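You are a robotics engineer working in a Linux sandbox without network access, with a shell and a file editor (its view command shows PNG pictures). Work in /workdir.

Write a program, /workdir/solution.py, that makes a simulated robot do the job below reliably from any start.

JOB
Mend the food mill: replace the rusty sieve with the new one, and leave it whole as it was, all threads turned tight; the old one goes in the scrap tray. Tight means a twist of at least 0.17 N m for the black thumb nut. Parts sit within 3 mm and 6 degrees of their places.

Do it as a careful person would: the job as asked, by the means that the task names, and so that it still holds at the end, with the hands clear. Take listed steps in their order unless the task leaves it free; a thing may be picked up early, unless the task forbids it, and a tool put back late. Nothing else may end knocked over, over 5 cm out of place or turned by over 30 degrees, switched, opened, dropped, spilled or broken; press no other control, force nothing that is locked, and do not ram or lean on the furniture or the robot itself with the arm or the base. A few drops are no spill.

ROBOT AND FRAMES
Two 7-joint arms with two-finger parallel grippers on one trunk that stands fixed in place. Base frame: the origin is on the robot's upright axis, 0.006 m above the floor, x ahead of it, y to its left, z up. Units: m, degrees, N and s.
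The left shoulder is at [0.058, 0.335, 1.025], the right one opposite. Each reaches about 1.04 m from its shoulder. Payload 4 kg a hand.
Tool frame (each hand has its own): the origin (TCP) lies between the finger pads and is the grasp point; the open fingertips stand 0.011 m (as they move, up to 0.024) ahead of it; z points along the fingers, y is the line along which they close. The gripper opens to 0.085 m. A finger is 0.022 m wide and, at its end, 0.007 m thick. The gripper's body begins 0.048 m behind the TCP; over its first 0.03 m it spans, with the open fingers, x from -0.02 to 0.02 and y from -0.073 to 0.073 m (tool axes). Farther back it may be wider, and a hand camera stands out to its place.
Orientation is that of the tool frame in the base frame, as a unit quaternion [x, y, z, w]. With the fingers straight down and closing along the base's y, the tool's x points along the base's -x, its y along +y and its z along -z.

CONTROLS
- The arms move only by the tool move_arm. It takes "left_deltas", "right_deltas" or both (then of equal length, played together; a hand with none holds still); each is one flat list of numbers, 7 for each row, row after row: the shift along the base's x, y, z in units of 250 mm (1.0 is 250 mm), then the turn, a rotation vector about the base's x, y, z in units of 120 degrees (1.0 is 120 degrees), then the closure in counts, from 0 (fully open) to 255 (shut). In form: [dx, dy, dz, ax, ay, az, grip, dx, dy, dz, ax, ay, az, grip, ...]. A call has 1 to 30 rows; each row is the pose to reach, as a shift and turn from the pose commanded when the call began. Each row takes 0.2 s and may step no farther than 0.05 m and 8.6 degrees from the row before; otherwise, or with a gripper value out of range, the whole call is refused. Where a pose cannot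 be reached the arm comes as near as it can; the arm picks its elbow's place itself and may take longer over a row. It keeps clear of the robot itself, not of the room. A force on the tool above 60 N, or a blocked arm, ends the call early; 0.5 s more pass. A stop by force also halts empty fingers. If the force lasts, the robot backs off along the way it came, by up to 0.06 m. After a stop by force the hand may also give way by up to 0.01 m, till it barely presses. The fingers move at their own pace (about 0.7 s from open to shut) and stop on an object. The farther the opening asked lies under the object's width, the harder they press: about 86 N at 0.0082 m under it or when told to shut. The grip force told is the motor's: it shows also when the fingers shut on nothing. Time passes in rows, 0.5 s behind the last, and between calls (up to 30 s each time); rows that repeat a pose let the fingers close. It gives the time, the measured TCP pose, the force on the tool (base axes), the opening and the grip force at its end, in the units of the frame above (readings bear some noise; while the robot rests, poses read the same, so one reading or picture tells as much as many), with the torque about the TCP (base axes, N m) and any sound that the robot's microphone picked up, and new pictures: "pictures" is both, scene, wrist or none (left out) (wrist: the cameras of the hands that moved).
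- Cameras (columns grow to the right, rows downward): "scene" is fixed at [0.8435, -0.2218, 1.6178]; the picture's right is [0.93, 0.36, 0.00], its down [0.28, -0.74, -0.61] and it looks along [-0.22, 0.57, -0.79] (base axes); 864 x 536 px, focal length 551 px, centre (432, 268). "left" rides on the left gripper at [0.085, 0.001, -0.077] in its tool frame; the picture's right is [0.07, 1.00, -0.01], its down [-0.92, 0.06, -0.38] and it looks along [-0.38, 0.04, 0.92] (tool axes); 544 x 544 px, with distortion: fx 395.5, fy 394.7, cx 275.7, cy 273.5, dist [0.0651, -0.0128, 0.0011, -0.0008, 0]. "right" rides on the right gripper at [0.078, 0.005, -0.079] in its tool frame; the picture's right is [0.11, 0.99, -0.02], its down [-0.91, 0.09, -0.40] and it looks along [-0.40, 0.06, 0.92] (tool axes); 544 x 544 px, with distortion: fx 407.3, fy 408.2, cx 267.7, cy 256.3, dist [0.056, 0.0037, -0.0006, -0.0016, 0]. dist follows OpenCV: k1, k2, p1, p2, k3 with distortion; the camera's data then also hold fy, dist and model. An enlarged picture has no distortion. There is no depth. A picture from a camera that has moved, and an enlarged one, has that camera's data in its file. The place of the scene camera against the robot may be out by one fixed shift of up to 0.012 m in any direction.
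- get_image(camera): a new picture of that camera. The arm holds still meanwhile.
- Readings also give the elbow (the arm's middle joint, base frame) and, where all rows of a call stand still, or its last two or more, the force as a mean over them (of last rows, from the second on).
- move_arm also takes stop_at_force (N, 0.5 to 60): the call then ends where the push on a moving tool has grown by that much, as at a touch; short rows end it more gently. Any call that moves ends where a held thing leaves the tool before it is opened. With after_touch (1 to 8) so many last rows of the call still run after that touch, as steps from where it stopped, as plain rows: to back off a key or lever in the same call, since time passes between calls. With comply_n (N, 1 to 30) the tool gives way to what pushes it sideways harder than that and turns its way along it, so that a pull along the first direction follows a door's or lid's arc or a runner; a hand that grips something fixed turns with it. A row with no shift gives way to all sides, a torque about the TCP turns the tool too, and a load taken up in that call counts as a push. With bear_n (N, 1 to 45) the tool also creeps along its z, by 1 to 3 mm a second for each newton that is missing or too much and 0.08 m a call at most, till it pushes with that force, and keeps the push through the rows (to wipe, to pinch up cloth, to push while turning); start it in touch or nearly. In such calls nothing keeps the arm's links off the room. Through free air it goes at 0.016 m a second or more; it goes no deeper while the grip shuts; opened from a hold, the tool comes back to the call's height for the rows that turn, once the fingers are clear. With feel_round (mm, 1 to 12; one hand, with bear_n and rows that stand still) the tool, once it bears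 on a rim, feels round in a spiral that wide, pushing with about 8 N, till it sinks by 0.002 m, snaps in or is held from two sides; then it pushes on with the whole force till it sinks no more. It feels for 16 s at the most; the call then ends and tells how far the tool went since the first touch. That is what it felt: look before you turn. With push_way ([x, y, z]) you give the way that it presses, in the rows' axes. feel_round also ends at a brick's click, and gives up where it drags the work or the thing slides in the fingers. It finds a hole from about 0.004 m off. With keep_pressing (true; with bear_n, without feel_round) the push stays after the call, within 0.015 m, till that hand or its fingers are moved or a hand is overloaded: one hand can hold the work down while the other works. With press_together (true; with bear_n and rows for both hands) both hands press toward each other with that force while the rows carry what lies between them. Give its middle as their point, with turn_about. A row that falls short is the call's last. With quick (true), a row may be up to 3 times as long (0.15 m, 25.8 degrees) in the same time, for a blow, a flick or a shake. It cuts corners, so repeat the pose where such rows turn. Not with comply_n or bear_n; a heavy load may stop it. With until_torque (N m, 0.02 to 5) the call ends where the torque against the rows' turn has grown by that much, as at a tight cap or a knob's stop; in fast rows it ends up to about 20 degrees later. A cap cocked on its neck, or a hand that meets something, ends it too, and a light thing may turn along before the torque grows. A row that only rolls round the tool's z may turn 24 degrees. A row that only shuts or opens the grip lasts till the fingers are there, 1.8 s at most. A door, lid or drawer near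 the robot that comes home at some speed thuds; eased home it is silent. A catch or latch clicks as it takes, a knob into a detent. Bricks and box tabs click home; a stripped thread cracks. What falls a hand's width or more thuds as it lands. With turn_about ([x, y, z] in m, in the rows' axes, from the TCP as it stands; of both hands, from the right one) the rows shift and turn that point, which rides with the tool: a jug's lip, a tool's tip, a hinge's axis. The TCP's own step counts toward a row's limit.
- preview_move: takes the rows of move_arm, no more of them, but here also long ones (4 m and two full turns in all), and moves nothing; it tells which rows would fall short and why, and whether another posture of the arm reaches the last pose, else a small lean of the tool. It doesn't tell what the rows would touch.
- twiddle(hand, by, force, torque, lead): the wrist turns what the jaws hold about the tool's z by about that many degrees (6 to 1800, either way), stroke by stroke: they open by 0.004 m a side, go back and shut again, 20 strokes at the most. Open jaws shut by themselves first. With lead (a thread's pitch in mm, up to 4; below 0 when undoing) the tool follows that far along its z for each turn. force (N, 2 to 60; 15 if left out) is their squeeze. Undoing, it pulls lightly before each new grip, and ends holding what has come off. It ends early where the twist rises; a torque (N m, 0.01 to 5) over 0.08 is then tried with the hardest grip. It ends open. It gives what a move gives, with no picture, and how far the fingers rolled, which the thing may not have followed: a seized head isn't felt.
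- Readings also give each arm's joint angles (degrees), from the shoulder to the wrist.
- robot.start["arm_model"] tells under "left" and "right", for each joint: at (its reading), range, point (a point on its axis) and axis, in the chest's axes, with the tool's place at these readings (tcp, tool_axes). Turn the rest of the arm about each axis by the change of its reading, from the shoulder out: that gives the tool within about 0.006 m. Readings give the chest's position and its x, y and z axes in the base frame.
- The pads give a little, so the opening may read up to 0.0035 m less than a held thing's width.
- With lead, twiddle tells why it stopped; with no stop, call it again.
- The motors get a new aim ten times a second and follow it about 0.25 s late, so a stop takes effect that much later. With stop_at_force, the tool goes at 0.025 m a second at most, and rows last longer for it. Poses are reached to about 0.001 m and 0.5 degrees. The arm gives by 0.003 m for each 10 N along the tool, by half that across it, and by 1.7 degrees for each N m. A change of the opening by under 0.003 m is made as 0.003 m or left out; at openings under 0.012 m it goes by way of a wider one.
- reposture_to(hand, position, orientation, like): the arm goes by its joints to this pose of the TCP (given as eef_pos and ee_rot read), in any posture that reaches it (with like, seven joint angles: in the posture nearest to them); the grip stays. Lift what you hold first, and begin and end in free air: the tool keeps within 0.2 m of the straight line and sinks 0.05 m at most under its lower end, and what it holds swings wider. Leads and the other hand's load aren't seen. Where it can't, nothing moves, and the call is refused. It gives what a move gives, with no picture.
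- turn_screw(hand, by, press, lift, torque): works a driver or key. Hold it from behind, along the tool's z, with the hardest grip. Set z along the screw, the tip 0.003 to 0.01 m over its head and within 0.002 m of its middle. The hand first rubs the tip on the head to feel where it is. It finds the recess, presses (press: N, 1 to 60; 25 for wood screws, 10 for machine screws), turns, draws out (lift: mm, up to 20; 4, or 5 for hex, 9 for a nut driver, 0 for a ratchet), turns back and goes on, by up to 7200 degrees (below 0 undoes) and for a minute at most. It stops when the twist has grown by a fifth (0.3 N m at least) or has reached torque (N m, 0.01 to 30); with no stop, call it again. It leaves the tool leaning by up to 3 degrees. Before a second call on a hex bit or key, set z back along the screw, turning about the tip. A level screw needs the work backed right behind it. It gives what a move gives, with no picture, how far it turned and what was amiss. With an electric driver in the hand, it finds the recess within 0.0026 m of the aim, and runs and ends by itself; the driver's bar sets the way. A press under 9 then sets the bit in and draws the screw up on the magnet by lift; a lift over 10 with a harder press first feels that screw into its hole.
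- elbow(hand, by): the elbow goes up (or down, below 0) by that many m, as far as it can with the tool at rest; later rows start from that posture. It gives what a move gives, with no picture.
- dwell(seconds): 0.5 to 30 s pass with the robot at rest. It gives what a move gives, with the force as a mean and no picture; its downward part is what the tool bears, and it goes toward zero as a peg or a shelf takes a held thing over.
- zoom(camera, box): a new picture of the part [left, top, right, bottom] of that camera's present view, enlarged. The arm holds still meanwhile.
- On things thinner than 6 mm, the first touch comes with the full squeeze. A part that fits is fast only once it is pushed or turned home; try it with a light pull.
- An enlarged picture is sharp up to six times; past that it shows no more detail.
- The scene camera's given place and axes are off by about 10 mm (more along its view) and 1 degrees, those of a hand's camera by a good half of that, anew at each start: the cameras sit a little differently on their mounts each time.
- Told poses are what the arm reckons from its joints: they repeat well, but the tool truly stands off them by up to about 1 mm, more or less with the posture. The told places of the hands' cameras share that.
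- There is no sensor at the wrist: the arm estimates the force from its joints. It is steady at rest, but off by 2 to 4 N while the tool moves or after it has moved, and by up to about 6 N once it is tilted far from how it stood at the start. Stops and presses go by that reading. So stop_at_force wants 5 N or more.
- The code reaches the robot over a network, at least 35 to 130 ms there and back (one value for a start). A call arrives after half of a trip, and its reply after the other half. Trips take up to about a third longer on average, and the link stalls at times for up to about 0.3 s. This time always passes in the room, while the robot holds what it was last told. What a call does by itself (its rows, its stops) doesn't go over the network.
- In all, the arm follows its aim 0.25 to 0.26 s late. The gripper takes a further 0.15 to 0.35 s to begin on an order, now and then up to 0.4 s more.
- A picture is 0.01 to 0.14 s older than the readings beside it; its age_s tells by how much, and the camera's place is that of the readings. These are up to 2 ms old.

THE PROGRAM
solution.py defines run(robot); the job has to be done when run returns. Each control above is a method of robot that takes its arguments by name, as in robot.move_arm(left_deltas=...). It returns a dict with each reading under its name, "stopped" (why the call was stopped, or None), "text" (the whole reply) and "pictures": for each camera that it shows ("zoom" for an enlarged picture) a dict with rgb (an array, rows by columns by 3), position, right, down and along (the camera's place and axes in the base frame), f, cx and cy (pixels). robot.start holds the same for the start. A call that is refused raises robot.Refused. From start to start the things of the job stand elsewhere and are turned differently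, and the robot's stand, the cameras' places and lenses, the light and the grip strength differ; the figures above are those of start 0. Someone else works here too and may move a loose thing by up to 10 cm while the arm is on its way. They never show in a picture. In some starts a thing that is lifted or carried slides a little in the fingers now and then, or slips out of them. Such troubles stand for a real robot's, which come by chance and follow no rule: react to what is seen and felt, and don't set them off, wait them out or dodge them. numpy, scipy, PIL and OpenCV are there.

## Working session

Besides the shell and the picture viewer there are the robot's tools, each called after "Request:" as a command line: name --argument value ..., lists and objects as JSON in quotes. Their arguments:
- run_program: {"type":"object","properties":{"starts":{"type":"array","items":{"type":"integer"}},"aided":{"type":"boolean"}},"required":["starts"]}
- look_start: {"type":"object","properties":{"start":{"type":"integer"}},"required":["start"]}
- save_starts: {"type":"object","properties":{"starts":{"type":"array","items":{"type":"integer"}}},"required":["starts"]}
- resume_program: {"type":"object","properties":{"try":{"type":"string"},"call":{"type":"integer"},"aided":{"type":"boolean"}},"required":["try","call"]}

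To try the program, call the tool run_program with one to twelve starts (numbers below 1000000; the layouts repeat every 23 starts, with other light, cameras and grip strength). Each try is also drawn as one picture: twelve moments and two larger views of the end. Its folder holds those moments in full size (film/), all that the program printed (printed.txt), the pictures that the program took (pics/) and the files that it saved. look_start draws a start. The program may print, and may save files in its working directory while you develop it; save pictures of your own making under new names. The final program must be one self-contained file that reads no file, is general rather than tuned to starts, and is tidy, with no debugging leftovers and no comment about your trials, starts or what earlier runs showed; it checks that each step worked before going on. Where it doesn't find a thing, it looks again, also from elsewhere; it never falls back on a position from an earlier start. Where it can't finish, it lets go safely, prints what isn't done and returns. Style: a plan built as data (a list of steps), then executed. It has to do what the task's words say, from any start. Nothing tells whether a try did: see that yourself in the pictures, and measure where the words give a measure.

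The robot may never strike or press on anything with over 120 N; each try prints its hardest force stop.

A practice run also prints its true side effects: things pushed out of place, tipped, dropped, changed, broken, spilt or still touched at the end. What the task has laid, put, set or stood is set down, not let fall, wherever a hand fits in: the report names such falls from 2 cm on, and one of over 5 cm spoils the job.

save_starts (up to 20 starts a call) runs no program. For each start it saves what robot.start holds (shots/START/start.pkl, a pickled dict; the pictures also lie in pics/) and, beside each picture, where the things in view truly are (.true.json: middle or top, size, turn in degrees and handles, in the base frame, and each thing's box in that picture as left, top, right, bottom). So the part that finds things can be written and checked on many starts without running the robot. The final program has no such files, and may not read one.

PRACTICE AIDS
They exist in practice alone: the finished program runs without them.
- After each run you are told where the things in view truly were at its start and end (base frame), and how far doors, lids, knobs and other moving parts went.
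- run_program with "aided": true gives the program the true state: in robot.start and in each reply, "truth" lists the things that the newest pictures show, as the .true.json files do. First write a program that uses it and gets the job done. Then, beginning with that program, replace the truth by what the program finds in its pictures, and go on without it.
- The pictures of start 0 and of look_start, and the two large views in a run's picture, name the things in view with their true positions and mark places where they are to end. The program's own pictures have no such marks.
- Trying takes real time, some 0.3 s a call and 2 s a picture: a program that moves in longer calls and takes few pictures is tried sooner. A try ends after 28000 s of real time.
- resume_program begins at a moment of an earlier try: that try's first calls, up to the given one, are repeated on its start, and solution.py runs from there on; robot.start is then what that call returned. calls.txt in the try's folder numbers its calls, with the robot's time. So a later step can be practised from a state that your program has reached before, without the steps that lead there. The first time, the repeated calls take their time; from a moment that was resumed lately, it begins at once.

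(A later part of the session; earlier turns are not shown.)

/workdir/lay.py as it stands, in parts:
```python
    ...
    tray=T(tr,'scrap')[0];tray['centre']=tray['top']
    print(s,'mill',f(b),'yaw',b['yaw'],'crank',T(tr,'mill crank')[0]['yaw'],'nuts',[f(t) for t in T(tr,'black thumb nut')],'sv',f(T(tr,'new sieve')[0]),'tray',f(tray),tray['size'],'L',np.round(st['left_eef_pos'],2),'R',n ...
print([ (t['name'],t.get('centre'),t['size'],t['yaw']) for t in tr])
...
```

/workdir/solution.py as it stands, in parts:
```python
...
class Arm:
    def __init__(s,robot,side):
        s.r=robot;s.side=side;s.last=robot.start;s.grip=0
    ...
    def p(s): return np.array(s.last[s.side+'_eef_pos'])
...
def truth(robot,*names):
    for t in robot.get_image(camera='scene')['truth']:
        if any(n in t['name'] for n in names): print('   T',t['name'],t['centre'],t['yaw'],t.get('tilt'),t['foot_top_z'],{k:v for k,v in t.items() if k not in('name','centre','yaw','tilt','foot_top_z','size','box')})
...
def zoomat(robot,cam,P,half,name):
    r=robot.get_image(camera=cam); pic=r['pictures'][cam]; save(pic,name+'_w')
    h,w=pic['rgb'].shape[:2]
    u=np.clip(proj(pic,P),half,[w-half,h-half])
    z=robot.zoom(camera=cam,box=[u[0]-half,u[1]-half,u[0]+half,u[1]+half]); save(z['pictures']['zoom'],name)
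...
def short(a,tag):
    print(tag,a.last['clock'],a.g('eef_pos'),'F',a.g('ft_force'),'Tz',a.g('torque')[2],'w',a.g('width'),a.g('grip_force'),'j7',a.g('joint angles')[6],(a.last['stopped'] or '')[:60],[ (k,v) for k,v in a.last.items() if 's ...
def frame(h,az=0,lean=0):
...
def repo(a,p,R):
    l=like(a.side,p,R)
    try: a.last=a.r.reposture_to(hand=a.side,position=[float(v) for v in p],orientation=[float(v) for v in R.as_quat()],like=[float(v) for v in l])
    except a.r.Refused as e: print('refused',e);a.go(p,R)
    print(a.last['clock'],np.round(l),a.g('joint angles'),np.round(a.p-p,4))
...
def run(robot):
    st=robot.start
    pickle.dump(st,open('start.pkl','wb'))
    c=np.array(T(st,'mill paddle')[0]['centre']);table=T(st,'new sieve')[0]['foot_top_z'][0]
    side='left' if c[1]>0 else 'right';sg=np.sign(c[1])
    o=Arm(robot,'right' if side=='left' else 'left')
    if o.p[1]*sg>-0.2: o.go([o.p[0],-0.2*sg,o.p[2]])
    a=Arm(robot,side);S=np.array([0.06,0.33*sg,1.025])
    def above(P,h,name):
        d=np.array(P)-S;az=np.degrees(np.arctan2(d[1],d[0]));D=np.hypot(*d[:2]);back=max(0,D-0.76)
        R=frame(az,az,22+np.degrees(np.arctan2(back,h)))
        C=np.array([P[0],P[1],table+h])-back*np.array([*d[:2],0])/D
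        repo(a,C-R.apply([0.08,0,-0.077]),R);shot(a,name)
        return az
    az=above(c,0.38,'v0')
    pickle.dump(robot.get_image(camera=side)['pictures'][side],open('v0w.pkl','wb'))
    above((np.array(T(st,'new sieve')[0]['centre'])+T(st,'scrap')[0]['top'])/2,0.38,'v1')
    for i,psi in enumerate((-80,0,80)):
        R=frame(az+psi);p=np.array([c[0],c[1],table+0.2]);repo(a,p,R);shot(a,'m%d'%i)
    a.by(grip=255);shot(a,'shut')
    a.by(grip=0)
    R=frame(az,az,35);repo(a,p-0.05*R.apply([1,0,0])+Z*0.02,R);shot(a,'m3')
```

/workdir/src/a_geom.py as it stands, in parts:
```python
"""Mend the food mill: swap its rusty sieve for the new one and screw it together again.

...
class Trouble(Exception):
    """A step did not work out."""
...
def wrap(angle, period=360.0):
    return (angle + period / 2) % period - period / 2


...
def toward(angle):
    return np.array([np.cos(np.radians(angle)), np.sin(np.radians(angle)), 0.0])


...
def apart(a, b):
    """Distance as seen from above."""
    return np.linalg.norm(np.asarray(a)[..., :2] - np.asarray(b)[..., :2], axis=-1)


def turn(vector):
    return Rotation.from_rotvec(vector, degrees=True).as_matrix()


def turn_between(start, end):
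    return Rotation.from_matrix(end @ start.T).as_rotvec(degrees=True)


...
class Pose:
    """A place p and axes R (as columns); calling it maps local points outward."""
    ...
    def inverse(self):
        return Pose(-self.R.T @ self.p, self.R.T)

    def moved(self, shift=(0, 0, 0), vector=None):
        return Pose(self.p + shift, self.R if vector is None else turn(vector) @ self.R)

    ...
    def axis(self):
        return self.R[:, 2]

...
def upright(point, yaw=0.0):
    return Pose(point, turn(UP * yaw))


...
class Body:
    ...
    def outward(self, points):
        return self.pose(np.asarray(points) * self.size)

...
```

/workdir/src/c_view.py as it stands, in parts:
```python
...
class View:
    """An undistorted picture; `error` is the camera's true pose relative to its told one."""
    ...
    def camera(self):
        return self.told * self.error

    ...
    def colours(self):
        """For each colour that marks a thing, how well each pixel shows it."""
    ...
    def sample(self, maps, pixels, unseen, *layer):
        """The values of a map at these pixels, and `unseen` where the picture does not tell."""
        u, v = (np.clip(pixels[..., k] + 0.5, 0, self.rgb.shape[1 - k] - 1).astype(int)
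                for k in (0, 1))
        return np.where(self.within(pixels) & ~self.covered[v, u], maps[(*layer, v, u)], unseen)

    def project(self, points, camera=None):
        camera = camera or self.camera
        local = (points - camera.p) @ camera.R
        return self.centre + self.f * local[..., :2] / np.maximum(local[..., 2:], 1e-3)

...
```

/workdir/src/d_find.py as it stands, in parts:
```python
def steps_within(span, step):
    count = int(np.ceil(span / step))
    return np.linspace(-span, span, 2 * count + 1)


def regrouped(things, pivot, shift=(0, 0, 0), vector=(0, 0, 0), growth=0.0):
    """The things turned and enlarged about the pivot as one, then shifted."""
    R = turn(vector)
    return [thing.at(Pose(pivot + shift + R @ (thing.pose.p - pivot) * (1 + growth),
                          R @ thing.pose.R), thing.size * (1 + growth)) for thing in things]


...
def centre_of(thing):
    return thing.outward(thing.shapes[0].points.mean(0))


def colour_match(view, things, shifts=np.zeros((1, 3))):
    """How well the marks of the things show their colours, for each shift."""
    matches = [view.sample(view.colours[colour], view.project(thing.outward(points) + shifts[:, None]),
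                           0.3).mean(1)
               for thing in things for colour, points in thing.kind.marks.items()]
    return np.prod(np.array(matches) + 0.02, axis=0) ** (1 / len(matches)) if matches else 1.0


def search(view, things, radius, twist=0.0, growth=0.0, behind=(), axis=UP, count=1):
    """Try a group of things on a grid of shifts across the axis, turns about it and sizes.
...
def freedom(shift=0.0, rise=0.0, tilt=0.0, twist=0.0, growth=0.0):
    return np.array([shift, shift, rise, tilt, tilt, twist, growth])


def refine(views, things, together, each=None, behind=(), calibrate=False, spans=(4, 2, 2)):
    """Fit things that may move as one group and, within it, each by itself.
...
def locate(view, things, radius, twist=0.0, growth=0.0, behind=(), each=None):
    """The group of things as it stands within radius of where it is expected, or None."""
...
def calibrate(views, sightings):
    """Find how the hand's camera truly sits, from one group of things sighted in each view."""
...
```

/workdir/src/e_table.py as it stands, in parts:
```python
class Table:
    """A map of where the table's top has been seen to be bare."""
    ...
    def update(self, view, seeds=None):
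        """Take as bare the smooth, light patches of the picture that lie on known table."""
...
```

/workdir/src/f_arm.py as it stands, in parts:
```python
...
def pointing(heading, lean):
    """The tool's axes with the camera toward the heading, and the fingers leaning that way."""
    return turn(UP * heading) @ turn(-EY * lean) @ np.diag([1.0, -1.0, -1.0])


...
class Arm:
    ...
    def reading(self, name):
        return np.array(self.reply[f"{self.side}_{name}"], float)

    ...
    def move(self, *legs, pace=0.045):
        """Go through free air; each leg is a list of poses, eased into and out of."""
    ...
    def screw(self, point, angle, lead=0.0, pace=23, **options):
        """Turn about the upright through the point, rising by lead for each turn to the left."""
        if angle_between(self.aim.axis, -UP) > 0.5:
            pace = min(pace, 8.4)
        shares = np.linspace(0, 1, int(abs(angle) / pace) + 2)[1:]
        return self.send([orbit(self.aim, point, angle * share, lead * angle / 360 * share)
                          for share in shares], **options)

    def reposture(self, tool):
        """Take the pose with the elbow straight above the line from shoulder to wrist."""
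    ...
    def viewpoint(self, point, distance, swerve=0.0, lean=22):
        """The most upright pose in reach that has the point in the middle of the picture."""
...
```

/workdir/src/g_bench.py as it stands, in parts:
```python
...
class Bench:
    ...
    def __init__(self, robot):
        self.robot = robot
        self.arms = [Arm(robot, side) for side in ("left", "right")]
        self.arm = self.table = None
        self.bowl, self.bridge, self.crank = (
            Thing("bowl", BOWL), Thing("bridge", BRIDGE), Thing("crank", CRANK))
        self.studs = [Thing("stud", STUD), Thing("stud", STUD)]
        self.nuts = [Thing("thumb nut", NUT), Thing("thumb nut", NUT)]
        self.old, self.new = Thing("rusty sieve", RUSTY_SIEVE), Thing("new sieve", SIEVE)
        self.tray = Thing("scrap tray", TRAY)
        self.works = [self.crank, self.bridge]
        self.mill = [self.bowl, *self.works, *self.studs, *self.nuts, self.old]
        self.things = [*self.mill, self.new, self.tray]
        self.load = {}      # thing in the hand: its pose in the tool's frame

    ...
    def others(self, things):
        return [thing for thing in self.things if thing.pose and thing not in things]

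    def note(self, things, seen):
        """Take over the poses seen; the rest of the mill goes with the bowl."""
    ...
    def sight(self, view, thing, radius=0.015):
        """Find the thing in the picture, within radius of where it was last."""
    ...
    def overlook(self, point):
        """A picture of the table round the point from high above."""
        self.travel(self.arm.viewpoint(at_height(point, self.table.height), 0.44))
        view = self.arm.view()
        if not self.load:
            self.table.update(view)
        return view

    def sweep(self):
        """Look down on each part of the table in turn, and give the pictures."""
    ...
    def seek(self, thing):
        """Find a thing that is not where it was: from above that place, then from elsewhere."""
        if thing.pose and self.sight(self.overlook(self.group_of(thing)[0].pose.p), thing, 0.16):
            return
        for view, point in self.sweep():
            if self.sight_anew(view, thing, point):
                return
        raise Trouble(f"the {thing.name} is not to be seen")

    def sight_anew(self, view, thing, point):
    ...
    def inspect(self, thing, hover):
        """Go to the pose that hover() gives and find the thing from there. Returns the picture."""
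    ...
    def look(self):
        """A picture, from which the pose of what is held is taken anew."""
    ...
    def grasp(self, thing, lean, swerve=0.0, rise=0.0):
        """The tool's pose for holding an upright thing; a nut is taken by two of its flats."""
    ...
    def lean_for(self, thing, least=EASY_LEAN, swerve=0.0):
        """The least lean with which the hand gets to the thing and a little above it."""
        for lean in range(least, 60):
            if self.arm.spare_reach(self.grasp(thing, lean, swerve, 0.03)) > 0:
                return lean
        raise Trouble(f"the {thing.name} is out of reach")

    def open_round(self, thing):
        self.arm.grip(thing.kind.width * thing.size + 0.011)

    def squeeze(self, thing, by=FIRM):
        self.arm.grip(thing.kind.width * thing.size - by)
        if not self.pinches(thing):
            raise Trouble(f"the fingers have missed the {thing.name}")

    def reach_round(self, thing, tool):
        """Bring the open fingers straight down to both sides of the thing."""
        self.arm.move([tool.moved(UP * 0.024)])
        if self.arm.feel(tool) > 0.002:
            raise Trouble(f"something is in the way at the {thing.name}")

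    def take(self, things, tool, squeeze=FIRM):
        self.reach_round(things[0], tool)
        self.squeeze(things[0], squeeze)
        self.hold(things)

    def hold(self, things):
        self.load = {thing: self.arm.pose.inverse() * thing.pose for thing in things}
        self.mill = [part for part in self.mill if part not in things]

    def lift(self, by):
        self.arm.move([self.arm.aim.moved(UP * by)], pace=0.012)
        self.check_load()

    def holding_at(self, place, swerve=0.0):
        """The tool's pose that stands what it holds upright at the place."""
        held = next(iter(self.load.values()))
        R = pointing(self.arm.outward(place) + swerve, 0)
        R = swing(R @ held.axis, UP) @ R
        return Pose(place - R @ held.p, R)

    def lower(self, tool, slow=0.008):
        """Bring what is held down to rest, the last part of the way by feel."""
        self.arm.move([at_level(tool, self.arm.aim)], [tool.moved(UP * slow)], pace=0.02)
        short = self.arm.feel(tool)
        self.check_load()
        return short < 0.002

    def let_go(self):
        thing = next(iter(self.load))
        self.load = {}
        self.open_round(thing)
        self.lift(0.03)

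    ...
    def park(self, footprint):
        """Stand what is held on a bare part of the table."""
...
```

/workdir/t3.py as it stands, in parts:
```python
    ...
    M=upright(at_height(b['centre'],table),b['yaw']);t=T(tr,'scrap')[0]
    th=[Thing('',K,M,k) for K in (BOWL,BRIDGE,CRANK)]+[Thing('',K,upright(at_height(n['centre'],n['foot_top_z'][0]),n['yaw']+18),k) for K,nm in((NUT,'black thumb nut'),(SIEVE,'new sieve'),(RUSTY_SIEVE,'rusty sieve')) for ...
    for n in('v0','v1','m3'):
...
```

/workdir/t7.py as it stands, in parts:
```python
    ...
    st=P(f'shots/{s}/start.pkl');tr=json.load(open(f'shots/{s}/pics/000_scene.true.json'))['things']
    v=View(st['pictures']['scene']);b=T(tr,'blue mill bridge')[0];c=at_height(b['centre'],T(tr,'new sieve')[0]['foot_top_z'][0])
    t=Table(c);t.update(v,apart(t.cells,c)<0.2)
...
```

```bash
cd /workdir && cat > src/h_job.py <<'E'
# --------------------------------------------------------------------------------------- job

NUT_ROOM = [(0.0, 0.045), (0.06, 0.04)]
WORKS_ROOM = [(-0.11, 0.035), (0.0, 0.085), (0.11, 0.035)]
NEAR, FAR = 0, 1


class Job(Bench):
    """The steps of the repair. Each can be begun again after it has raised Trouble."""

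    def glimpse_mill(self, view):
        """Where the picture shows a blue bridge across a red handle, or None."""
        group = [part.at(upright((0.6, 0, ROUGH_TABLE)), ROUGH_SIZE) for part in (self.bowl, self.bridge)]
        pivot = centre_of(group[0])
        shifts = np.array([(x, y, 0) for x in steps_within(0.45, 0.008) for y in steps_within(1, 0.008)])
        near_red = ndimage.maximum_filter(view.colours["red"], int(0.25 * view.f / (view.camera.p - pivot)[2]))
        shifts = shifts[view.sample(near_red, view.project(pivot + shifts), 0) > 0.5]
        scores = np.array([colour_match(view, regrouped(group, pivot, vector=UP * yaw), shifts)
                           for yaw in range(0, 360, 5)])
        if scores.size and scores.max() > 0.6:
            yaw, place = np.unravel_index(scores.argmax(), scores.shape)
            return group[0].pose.moved(shifts[place], UP * 5 * yaw)
        return None

    def first_views(self):
        yield View(self.robot.get_image(camera="scene")["pictures"]["scene"])
        for arm in self.arms:
            arm.reposture(Pose(arm.shoulder + (0.42, 0, 0.08), pointing(0, 45)))
        yield View(self.robot.get_image(camera="scene")["pictures"]["scene"])
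        for arm in self.arms:
            yield arm.view()

    def find_mill(self):
        for scene in self.first_views():
            rough = self.glimpse_mill(scene)
            if rough:
                break
        else:
            raise Trouble("the mill is not to be seen")
        self.arm, idle = sorted(self.arms, key=lambda arm: apart(arm.shoulder, rough.p))
        idle.move([idle.aim.moved(EY * idle.sign * max(0, 0.2 - idle.sign * idle.aim.p[1]))])
        self.measure_mill(rough)
        scene.told = scene.told.moved(self.bowl.pose.p - rough.p)
        self.table = Table(self.bowl.pose.p)
        self.table.update(scene, apart(self.table.cells, self.bowl.pose.p) < 0.25)

    def measure_mill(self, rough):
        """Get the mill's pose and size, and the true seat of the camera, from four sides."""
        arm, views, sightings = self.arm, [], []
        group = [part.at(rough, ROUGH_SIZE) for part in (self.bowl, self.bridge)]
        for aside, *stand in ((0, 0.38, 0, 22), (0.04, 0.26, 60, 4), (-0.04, 0.28, 0, 40), (0.04, 0.26, -60, 4)):
            arm.reposture(arm.viewpoint(group[0].outward((-aside, 0, RIM)), *stand))
            views.append(arm.view())
            group = locate(views[-1], group, *((0.045, 4) if sightings else (0.16, 40)), growth=0.12)
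            if not group:
                raise Trouble("the mill does not show clearly")
            sightings.append(refine(views[-1:], group, freedom(0.003, 0.01, 1, 2, 0.03)))
        bowl, bridge = calibrate(views, sightings)
        studs = sorted((bowl.pose * Pose(EY * side * STUD_OUT * bowl.size) for side in (1, -1)),
                       key=lambda pose: apart(pose.p, arm.shoulder))
        nuts = [self.nuts[0].at(pose.moved(UP * NUT_SEAT * bowl.size), bowl.size) for pose in studs]
        crank, *nuts = (search(views[0], [part], 0.002, part.kind.period / 2)[0][0]
                        for part in (self.crank.at(bowl.pose, bowl.size), *nuts))
        group = [bowl, bridge, crank, *nuts]
        own = [freedom(), freedom(0.0005, 0.0002, 0, 0.3), freedom(0.001, 0.0002, 0.3, 2),
               *[freedom(0.001, 0.001, 0, 8)] * 2]
        for spans in ((6, 3, 2), (2, 2)):
            group = refine(views, group, freedom(0.005, 0.005, 0, 2, 0.02), own, calibrate=True, spans=spans)
        if min(part.share for part in group[:3]) < 0.55:
            raise Trouble("the pictures of the mill do not agree")
        arm.camera_error = views[0].error
        self.bowl.pose, size = bowl.pose, group[0].size
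        for part, pose in zip(self.mill, [bowl.pose] * 3 + studs * 2 + [bowl.pose.moved(UP * SIEVE_SEAT * size)]):
            part.pose, part.size = pose, size
        self.note([self.bowl, self.bridge, self.crank, *self.nuts], group)
        self.new.size, self.crank_turn = size, wrap(self.crank.pose.yaw - self.bowl.pose.yaw)

    def survey_table(self):
        for view, point in self.sweep():
            for thing in (self.new, self.tray):
                if not thing.pose:
                    self.sight_anew(view, thing, point)
        for thing in (self.new, self.tray):
            if not thing.pose:
                raise Trouble(f"the {thing.name} is not to be seen")

    # The thumb nuts

    def seat_on(self, stud):
        return stud.outward(UP * NUT_SEAT)

    def stroke_at(self, stud):
        """The lean and half the sweep of the strokes that turn a nut on this stud."""
        lean = self.lean_for(self.nuts[0].at(upright(self.seat_on(stud), self.arm.outward(stud.pose.p) + 54)), 0, 54)
        return (lean + 3, 54) if lean else (0, 126)

    def inspect_nut(self, nut, stud, swerve):
        """Find a nut on its stud. Returns how high it stands over its seat."""
        self.open_round(nut)
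        view = self.inspect(nut, lambda: self.grasp(nut, self.stroke_at(stud)[0], swerve, 0.03))
        seen = locate(view, [nut], 0.008, 18)
        if not seen:
            raise Trouble("the thumb nut does not stand on its stud")
        seat, ray = self.seat_on(stud), centre_of(seen[0]) - view.camera.p
        along = (seat - seen[0].pose.p)[:2] @ ray[:2] / (ray[:2] @ ray[:2])
        nut.pose = seen[0].pose.moved(along * ray)
        return nut.pose.p[2] - seat[2]

    def swerve_at(self, nut):
        return wrap(self.arm.aim.yaw - self.arm.outward(nut.pose.p))

    def wind(self, nut, swerve, **options):
        """Turn the gripped nut till the hand has this swerve. False if it was stopped."""
        before, lead = self.swerve_at(nut), PITCH * nut.size
        through = self.arm.screw(nut.pose.p, swerve - before, lead, **options)
        angle = self.swerve_at(nut) - before
        nut.pose = nut.pose.moved(UP * lead * angle / 360, UP * angle)
        return through

    def regrip(self, nut, swerve, squeeze):
        self.open_round(nut)
        self.arm.screw(nut.pose.p, NUT.period * round((swerve - self.swerve_at(nut)) / NUT.period))
        self.squeeze(nut, squeeze)

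    def take_off_nut(self, end):
        nut, stud = self.nuts[end], self.studs[end]
        if nut in self.mill:
            self.unscrew(nut, stud)
        if self.load:
            self.park(NUT_ROOM)

    def unscrew(self, nut, stud):
        self.inspect_nut(nut, stud, 18 - self.stroke_at(stud)[1])
        lean, half = self.stroke_at(stud)
        free = max(self.seat_on(stud)[2] + THREAD * nut.size + 0.0006, nut.pose.p[2] + 0.001)
        self.reach_round(nut, self.grasp(nut, lean, 18 - half))
        self.squeeze(nut, HARDEST)
        self.wind(nut, self.swerve_at(nut) + 30, pace=8)
        if not self.sight(self.arm.view(), nut):
            self.wind(nut, self.swerve_at(nut) - 30, pace=8)
            raise Trouble("the mill turns along with the thumb nut")
        self.wind(nut, half)
        while nut.pose.p[2] < free:
            self.regrip(nut, -half, FIRM)
            if not self.wind(nut, half):
                raise Trouble("the thumb nut does not turn")
        mill = self.mill
        self.hold([nut])
        self.lift(0.022)
        if not self.stud_shows(self.look(), stud):
            self.lift(-0.022)
            self.mill = mill
            self.let_go()
            raise Trouble("the thumb nut has not come off")

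    def stud_shows(self, view, stud):
        seen = self.sight(view, stud) and locate(view, [stud], 0.002, behind=self.others([stud]))
        return seen[0] if seen else None

    def screw_on_nut(self, end):
        nut, stud = self.nuts[end], self.studs[end]
        lean, half = self.stroke_at(stud)
        if nut in self.mill:
            self.inspect_nut(nut, stud, half - 18)
            self.reach_round(nut, self.grasp(nut, lean, half - 18))
            self.squeeze(nut, LIGHT)
        else:
            self.set_nut_on(nut, stud, lean, half)
        self.tighten(nut, stud, lean, half)
        self.lift(0.03)
        if self.inspect_nut(nut, stud, 0) > 0.0015:
            raise Trouble("the thumb nut sticks above its seat")

    def set_nut_on(self, nut, stud, lean, half):
        self.open_round(nut)
        self.inspect(nut, lambda: self.grasp(nut, self.lean_for(nut, lean), rise=0.03))
        self.take([nut], self.grasp(nut, self.lean_for(nut, lean)))
        view = self.inspect(stud, lambda: self.holding_at(self.seat_on(stud) + UP * 0.028, half))
        seat = self.seat_on(self.stud_shows(view, stud) or stud)
        if not self.lower(self.holding_at(seat + UP * (THREAD * nut.size - 0.0005), half), 0.01):
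            raise Trouble("the thumb nut does not go over its stud")
        self.load = {}
        self.mill.append(nut)

    def twist_let_go(self, nut):
        """Open the fingers, and give the twist that they had kept up on the nut."""
        held = self.arm.reading("torque")[2]
        self.open_round(nut)
        return held - self.arm.reading("torque")[2]

    def tighten(self, nut, stud, lean, half):
        """Run the nut down with a light grip, then turn it with a firm one till it is tight."""
        seated = False
        while nut.pose.p[2] > self.seat_on(stud)[2] - 0.003:
            if seated:
                through = self.wind(nut, self.swerve_at(nut) - 20, pace=8)
            elif nut.pose.p[2] < self.seat_on(stud)[2] + 0.002:
                through = self.wind(nut, -half, until_torque=0.25)
            else:
                through = self.wind(nut, -half)
            twist = self.twist_let_go(nut)
            if seated and twist > 0.25:
                return
            seated = twist > 0.12
            if not through:
                self.arm.aim = self.arm.pose
                self.arm.move([self.grasp(nut, lean, self.swerve_at(nut))])
            self.regrip(nut, max(self.swerve_at(nut), 40 - half) if seated else half, FIRM if seated else LIGHT)
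        raise Trouble("the thumb nut does not get tight")

    # The works and the sieves

    def pick(self, things, least=EASY_LEAN):
        thing = things[0]
        self.open_round(thing)
        view = self.inspect(thing, lambda: self.grasp(thing, self.lean_for(thing, least), rise=0.06))
        if thing in self.mill:
            seen = locate(view, [thing], 0.004, thing.kind.period / 2, behind=self.others([thing]))
            if not seen:
                raise Trouble(f"the {thing.name} is not in its place in the mill")
            self.note([thing], seen)
        self.take(things, self.grasp(thing, self.lean_for(thing, least)), HARDEST)

    def lift_out_works(self):
        if self.crank in self.mill:
            self.pick(self.works)
            self.lift(0.04)
        if self.load:
            self.park(WORKS_ROOM)

    def scrap_old_sieve(self):
        def place(rise=0.0):
            return self.tray.pose(UP * (TRAY_FLOOR + rise))

        self.inspect(self.tray, lambda: self.arm.viewpoint(place(), 0.3))
        needed = self.lean_for(self.old.at(upright(place())))
        self.pick([self.old], min(needed, STEEPEST_IN_BOWL))
        tilt = max(0, needed - STEEPEST_IN_BOWL)

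        def tool(rise=0.0):
            middle = place(rise + 0.052 * np.sin(np.radians(tilt)))
            return Pose(middle, turn(toward(self.arm.outward(middle) - 90) * tilt)) * self.holding_at(middle).moved(-middle)

        self.inspect(self.tray, lambda: tool(0.07))
        self.lower(tool())
        self.let_go()

    def fit_new_sieve(self):
        def tool(rise=0.0):
            return self.holding_at(self.bowl.outward(UP * SIEVE_SEAT) + UP * rise)

        self.pick([self.new])
        self.inspect(self.bowl, lambda: tool(0.1))
        if not self.lower(tool(), 0.012):
            raise Trouble("the new sieve does not go down to its seat")
        self.let_go()
        self.mill.append(self.new)

    def put_back_works(self):
        def tool(rise=0.0):
            held = self.load[self.bridge]
            return self.bowl.pose.moved(UP * rise) * held.inverse()

        self.inspect(self.bowl, lambda: self.arm.viewpoint(centre_of(self.bowl), 0.25))
        self.pick(self.works)
        self.inspect(self.bowl, lambda: tool(0.09))
        if not self.lower(tool(), 0.028):
            raise Trouble("the bridge does not go down over the studs")
        self.mill += self.works
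        self.let_go()

    def stand_clear(self):
        self.arm.move([self.arm.aim.moved(UP * 0.03)])
        self.overlook(self.bowl.pose.p)


PLAN = [
    ("find the mill", Job.find_mill),
    ("find the new sieve and the scrap tray", Job.survey_table),
    ("take off the near thumb nut", Job.take_off_nut, NEAR),
    ("take off the far thumb nut", Job.take_off_nut, FAR),
    ("lift out the crank, bridge and paddle", Job.lift_out_works),
    ("put the rusty sieve in the scrap tray", Job.scrap_old_sieve),
    ("lay the new sieve in the bowl", Job.fit_new_sieve),
    ("put back the crank, bridge and paddle", Job.put_back_works),
    ("screw the far thumb nut tight", Job.screw_on_nut, FAR),
    ("screw the near thumb nut tight", Job.screw_on_nut, NEAR),
    ("stand clear", Job.stand_clear),
]


def run(robot):
    job = Job(robot)
    for title, step, *details in PLAN:
        step(job, *details)
E
cat > dbg.py <<'E'


# ======== dev wrapper
import pickle,sys,os,glob,time,traceback
def _mm(v): return '('+' '.join('%.1f'%x for x in np.array(v)*1000)+')'
class _Spy:
    def __init__(s,r): s.r=r;s.n=0;s.start=r.start;s.Refused=r.Refused;s.clock=r.start.get('clock');s.job=None;s.truth=r.start.get('truth')
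    def __getattr__(s,name):
        f=getattr(s.r,name)
        def g(**k):
            s.n+=1;r=f(**k);s.clock=r.get('clock',s.clock)
            if name in('zoom','get_image'): s.truth=r.get('truth')
            extra=[l for l in r['text'].split('\n') if l and not l.startswith(('left','right','chest','clock','zoom','pictures','truth'))]
            if extra and name not in('zoom','get_image'): _log('    !!',name,' | '.join(extra)[:260])
            return r
        return g
_S=None;_L=None
def _log(*a):
    global _L
    _L=_L or open('log.txt','w');print('%d %.0f'%(_S.n,_S.clock or 0),*a,file=_L,flush=True)
def _state(a):
    return 'p%s e%s r%.1f F%s Tz%.2f w%.1f g%.0f j%s'%(_mm(a.pose.p),_mm(a.pose.p-a.aim.p),np.linalg.norm(turn_between(a.pose.R,a.aim.R)),a.reading('ft_force').round(0).astype(int).tolist(),a.reading('torque')[2],a.opening*1000,a.reading('grip_force'),a.reading('joint angles').round().astype(int).tolist())
def _wrap(cls,name,fn):
    f=getattr(cls,name)
    def g(s,*a,**k):
        r=f(s,*a,**k);fn(s,r,a,k);return r
    setattr(cls,name,g)
_wrap(Arm,'send',lambda s,r,a,k:a[0] and _log('   ',sys._getframe(2).f_code.co_name,len(a[0]),_state(s)))
_wrap(Arm,'reposture',lambda s,r,a,k:_log('    repo',_mm(s.pose.p-a[0].p),_state(s)))
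def _things(j): return [(t.name,t.pose and (t.pose.p,t.pose.R),t.size,t in j.load,t in j.mill) for t in j.things]
def _save(s,v,a,k):
    v.n=_S.n;_log('  view')
    pickle.dump(dict(png=cv2.imencode('.png',v.rgb)[1],f=v.f,centre=v.centre,told=(v.told.p,v.told.R),error=(v.error.p,v.error.R),tool=(s.pose.p,s.pose.R,s.opening),things=_things(_S.job),truth=_S.truth,bare=_S.job.table and np.packbits(_S.job.table.bare)),open('v%03d.pkl'%_S.n,'wb'))
_wrap(Arm,'view',_save)
_N={'bridge':('blue mill bridge',(0,0,0.085)),'thumb nut':('black thumb nut',(0,0,0.01)),'rusty sieve':('rusty sieve',(0,0,0.012)),'new sieve':('new sieve',(0,0,0.012)),'crank':('mill crank',(0.03,0,0.1128))}
def _note(s,r,a,k):
    for t in a[1]:
        if t.pose and t.share:
            e=''
            if _S.truth and t.name in _N:
                c=[(t.outward(_N[t.name][1])-x['centre'],x) for x in _S.truth if x['name']==_N[t.name][0]]
                if c: d,x=min(c,key=lambda c:np.linalg.norm(c[0]));e=' err%s true yaw %s tilt %s'%(_mm(d),x['yaw'],x.get('tilt'))
            _log('  seen',t.name,_mm(t.pose.p),'yaw %.1f tilt %.1f size %.3f share %.2f'%(t.pose.yaw,t.pose.tilt,t.size,t.share)+e)
_wrap(Bench,'note',_note)
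_wrap(Bench,'sight',lambda s,r,a,k:r or _log('  NOT SIGHTED',a[1].name))
for _n in('look','hold'): _wrap(Bench,_n,lambda s,r,a,k:[_log('  held',t.name,_mm(p(UP*t.kind.grip*t.size)),p.axis.round(3)) for t,p in s.load.items()])
_wrap(Job,'inspect_nut',lambda s,r,a,k:_log('  nut height %.2f'%(r*1000),_mm(a[0].pose.p),'off stud',_mm(a[0].pose.p-s.seat_on(a[1])),[(x['centre'],x['yaw']) for x in _S.truth or [] if 'nut' in x['name']]))
_wrap(Job,'stud_shows',lambda s,r,a,k:_log('  stud',r and (_mm(r.pose.p-a[1].pose.p),round(float(r.share),2))))
_wrap(Job,'twist_let_go',lambda s,r,a,k:_log('  twist %.2f'%r,'z %.1f'%(1000*(a[0].pose.p[2]-s.seat_on(s.studs[0])[2]))))
_wrap(Job,'measure_mill',lambda s,r,a,k:_log('  cam',_mm(s.arm.camera_error.p),turn_between(np.eye(3),s.arm.camera_error.R).round(2)))
_ti=Trouble.__init__
def _tinit(s,*a): _ti(s,*a);_log('TROUBLE',*a)
Trouble.__init__=_tinit
def _dump(j,i):
    def P(p): return p and (p.p,p.R)
    pickle.dump(dict(step=i,n=_S.n,start=_S.start,side=j.arm.side,aim=P(j.arm.aim),asked=j.arm.asked,err=P(j.arm.camera_error),reply=j.arm.reply,things=_things(j),
      load=[(j.things.index(t),P(p)) for t,p in j.load.items()],table=(j.table.cells,j.table.bare,j.table.height),rest={k:v for k,v in vars(j).items() if isinstance(v,(float,int,bool,np.ndarray))}),open('state%d.pkl'%i,'wb'))
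def _restore(j,d):
    j.arm=a=[a for a in j.arms if a.side==d['side']][0];a.aim=Pose(*d['aim']);a.asked=d['asked'];a.camera_error=Pose(*d['err']);a.reply=d['reply']
    for t,x in zip(j.things,d['things']): t.pose=x[1] and Pose(*x[1]);t.size=x[2]
    j.mill=[t for t,x in zip(j.things,d['things']) if x[4]];j.load={j.things[i]:Pose(*p) for i,p in d['load']}
    j.table=Table(np.zeros(3));j.table.cells,j.table.bare,j.table.height=d['table'];vars(j).update(d['rest']);_S.n=d['n']
_run=run
def run(robot):
    global _S
    _S=_Spy(robot);d=None
    if RESUME: d=pickle.load(open('/workdir/runs/'+RESUME,'rb'));_S.start=d['start']
    def init(s,r,a,k):
        _S.job=s
        if d:_restore(s,d)
    _wrap(Job,'__init__',init)
    def mk(i,title,f):
        def g(j,*a):
            if j.table and not os.path.exists('state%d.pkl'%i): _dump(j,i)
            _log('STEP',i,title,'real %.0f'%(time.time()-t0));return f(j,*a)
        return g
    t0=time.time()
    PLAN[:]=[(t,mk(i,t,f),*a) for i,(t,f,*a) in enumerate(PLAN)][d['step'] if d else 0:LAST]
    try: _run(_S)
    except Exception: _log(traceback.format_exc());print(traceback.format_exc()[-500:])
    _log('END real %.0f'%(time.time()-t0))
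E
cat > mk.sh <<'E'
#!/bin/bash
# mk.sh final | mk.sh [LAST] [RESUME]
cd /workdir; cat src/*.py > solution.py
if [ "$1" != final ]; then cat dbg.py >> solution.py; echo "LAST=${1:-None}; RESUME='$2'" >> solution.py; fi
python3 -c "import runpy;runpy.run_path('solution.py')"
E
chmod +x mk.sh; ./mk.sh 4; wc -l src/*.py | tail -1
```

```text
 1335 total
```

Request:
run_program --starts '[22,16,0]' --aided true

```text
start 22: the program ran to its end; ended at 169 s after 66 calls; force stops 0; side effects: the hand isn't clear of fm nut0; picture: runs/016_start22/film.png
truly, at the start (base frame, m): food mill bowl middle [0.519, 0.638, 0.763], turned -56.0 degrees; new sieve middle [0.608, 0.393, 0.725], turned -70.0 degrees; mill paddle middle [0.551, 0.59, 0.777], turned -56.0 degrees; blue mill bridge middle [0.551, 0.591, 0.797], turned -56.0 degrees; black thumb nut middle [0.465, 0.532, 0.812], turned -56.0 degrees; black thumb nut middle [0.638, 0.649, 0.814], turned 46.0 degrees; mill crank middle [0.568, 0.566, 0.825], turned -56.0 degrees; rusty sieve middle [0.551, 0.591, 0.745], turned -56.0 degrees; scrap top [0.807, 0.363, 0.717], turned -29.0 degrees; tablecloth clip middle [0.645, -0.016, 0.735], turned 51.0 degrees
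truly, at the end (base frame, m): food mill bowl middle [0.518, 0.637, 0.763], turned -57.0 degrees; new sieve middle [0.608, 0.393, 0.725], turned -70.0 degrees; mill paddle middle [0.55, 0.589, 0.777], turned -57.0 degrees; blue mill bridge middle [0.55, 0.589, 0.797], turned -57.0 degrees; black thumb nut middle [0.462, 0.532, 0.818], turned 133.0 degrees; black thumb nut middle [0.637, 0.646, 0.814], turned 45.0 degrees; mill crank middle [0.566, 0.564, 0.825], turned -57.0 degrees; rusty sieve middle [0.55, 0.589, 0.745], turned -57.0 degrees; scrap top [0.807, 0.363, 0.717], turned -29.0 degrees; scrap tray middle [0.807, 0.363, 0.724], turned -29.0 degrees; leaflet middle [0.896, 0.619, 0.836], turned -40.0 degrees
.py", line 1335, in run
    step(job, *details)
    ~~~~^^^^^^^^^^^^^^^
  File "solution.py", line 1410, in g
    _log('STEP',i,title,'real %.0f'%(time.time()-t0));return f(j,*a)
                                                             ~^^^^^^
  File "solution.py", line 1168, in take_off_nut
    self.unscrew(nut, stud)
    ~~~~~~~~~~~~^^^^^^^^^^^
  File "solution.py", line 1194, in unscrew
    raise Trouble("the thumb nut has not come off")
<run_path>.Trouble: the thumb nut has not come off

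start 16: the program ran to its end; ended at 356 s after 155 calls; force stops 0; side effects: none; picture: runs/016_start16/film.png
truly, at the start (base frame, m): food mill bowl middle [0.636, 0.603, 0.778], turned -67.0 degrees; new sieve middle [0.764, 0.371, 0.741], turned 19.0 degrees; mill paddle middle [0.658, 0.552, 0.792], turned -67.0 degrees; blue mill bridge middle [0.658, 0.552, 0.812], turned -67.0 degrees; black thumb nut middle [0.564, 0.511, 0.827], turned -67.0 degrees; black thumb nut middle [0.752, 0.592, 0.829], turned -74.0 degrees; mill crank middle [0.67, 0.525, 0.839], turned -67.0 degrees; rusty sieve middle [0.658, 0.552, 0.76], turned -67.0 degrees; scrap top [0.948, 0.149, 0.733], turned -41.0 degrees; tablecloth clip middle [0.71, -0.142, 0.751], turned 38.0 degrees
truly, at the end (base frame, m): food mill bowl middle [0.637, 0.599, 0.778], turned -66.0 degrees; new sieve middle [0.764, 0.371, 0.741], turned 19.0 degrees; mill paddle middle [0.66, 0.548, 0.792], turned -66.0 degrees; blue mill bridge middle [0.66, 0.548, 0.812], turned -66.0 degrees; black thumb nut middle [0.427, 0.7, 0.739], turned 171.0 degrees; black thumb nut middle [0.753, 0.589, 0.833], turned 61.0 degrees; mill crank middle [0.672, 0.521, 0.839], turned -66.0 degrees; rusty sieve middle [0.66, 0.548, 0.76], turned -66.0 degrees; scrap top [0.948, 0.149, 0.733], turned -41.0 degrees; leaflet middle [1.104, 0.419, 0.866], turned -53.0 degrees; tablecloth clip middle [0.71, -0.142, 0.751], turned 38.0 degrees
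.py", line 1335, in run
    step(job, *details)
    ~~~~^^^^^^^^^^^^^^^
  File "solution.py", line 1410, in g
    _log('STEP',i,title,'real %.0f'%(time.time()-t0));return f(j,*a)
                                                             ~^^^^^^
  File "solution.py", line 1168, in take_off_nut
    self.unscrew(nut, stud)
    ~~~~~~~~~~~~^^^^^^^^^^^
  File "solution.py", line 1194, in unscrew
    raise Trouble("the thumb nut has not come off")
<run_path>.Trouble: the thumb nut has not come off

start 0: the program ran to its end; ended at 296 s after 116 calls; force stops 0; side effects: the hand isn't clear of fm nut1; picture: runs/016_start0/film.png
truly, at the start (base frame, m): food mill bowl middle [0.586, 0.601, 0.761], turned -56.0 degrees; new sieve middle [0.718, 0.376, 0.725], turned 21.0 degrees; mill paddle middle [0.616, 0.557, 0.774], turned -56.0 degrees; blue mill bridge middle [0.616, 0.557, 0.793], turned -56.0 degrees; black thumb nut middle [0.535, 0.502, 0.807], turned -56.0 degrees; black thumb nut middle [0.697, 0.612, 0.808], turned 162.0 degrees; mill crank middle [0.632, 0.534, 0.819], turned -56.0 degrees; rusty sieve middle [0.616, 0.557, 0.744], turned -56.0 degrees; scrap top [0.864, 0.178, 0.718], turned -36.0 degrees; tablecloth clip middle [0.636, -0.12, 0.736], turned 39.0 degrees
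truly, at the end (base frame, m): food mill bowl middle [0.587, 0.599, 0.761], turned -57.0 degrees; new sieve middle [0.718, 0.376, 0.725], turned 21.0 degrees; mill paddle middle [0.617, 0.554, 0.774], turned -56.0 degrees; blue mill bridge middle [0.616, 0.555, 0.793], turned -56.0 degrees; black thumb nut middle [0.355, 0.687, 0.723], turned 174.0 degrees; black thumb nut middle [0.698, 0.608, 0.812], turned -14.0 degrees; mill crank middle [0.632, 0.531, 0.819], turned -56.0 degrees; rusty sieve middle [0.617, 0.554, 0.744], turned -56.0 degrees; scrap top [0.864, 0.178, 0.718], turned -36.0 degrees; leaflet middle [1.024, 0.442, 0.857], turned -51.0 degrees; tablecloth clip middle [0.636, -0.12, 0.736], turned 39.0 degrees
.py", line 1335, in run
    step(job, *details)
    ~~~~^^^^^^^^^^^^^^^
  File "solution.py", line 1410, in g
    _log('STEP',i,title,'real %.0f'%(time.time()-t0));return f(j,*a)
                                                             ~^^^^^^
  File "solution.py", line 1168, in take_off_nut
    self.unscrew(nut, stud)
    ~~~~~~~~~~~~^^^^^^^^^^^
  File "solution.py", line 1194, in unscrew
    raise Trouble("the thumb nut has not come off")
<run_path>.Trouble: the thumb nut has not come off
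```

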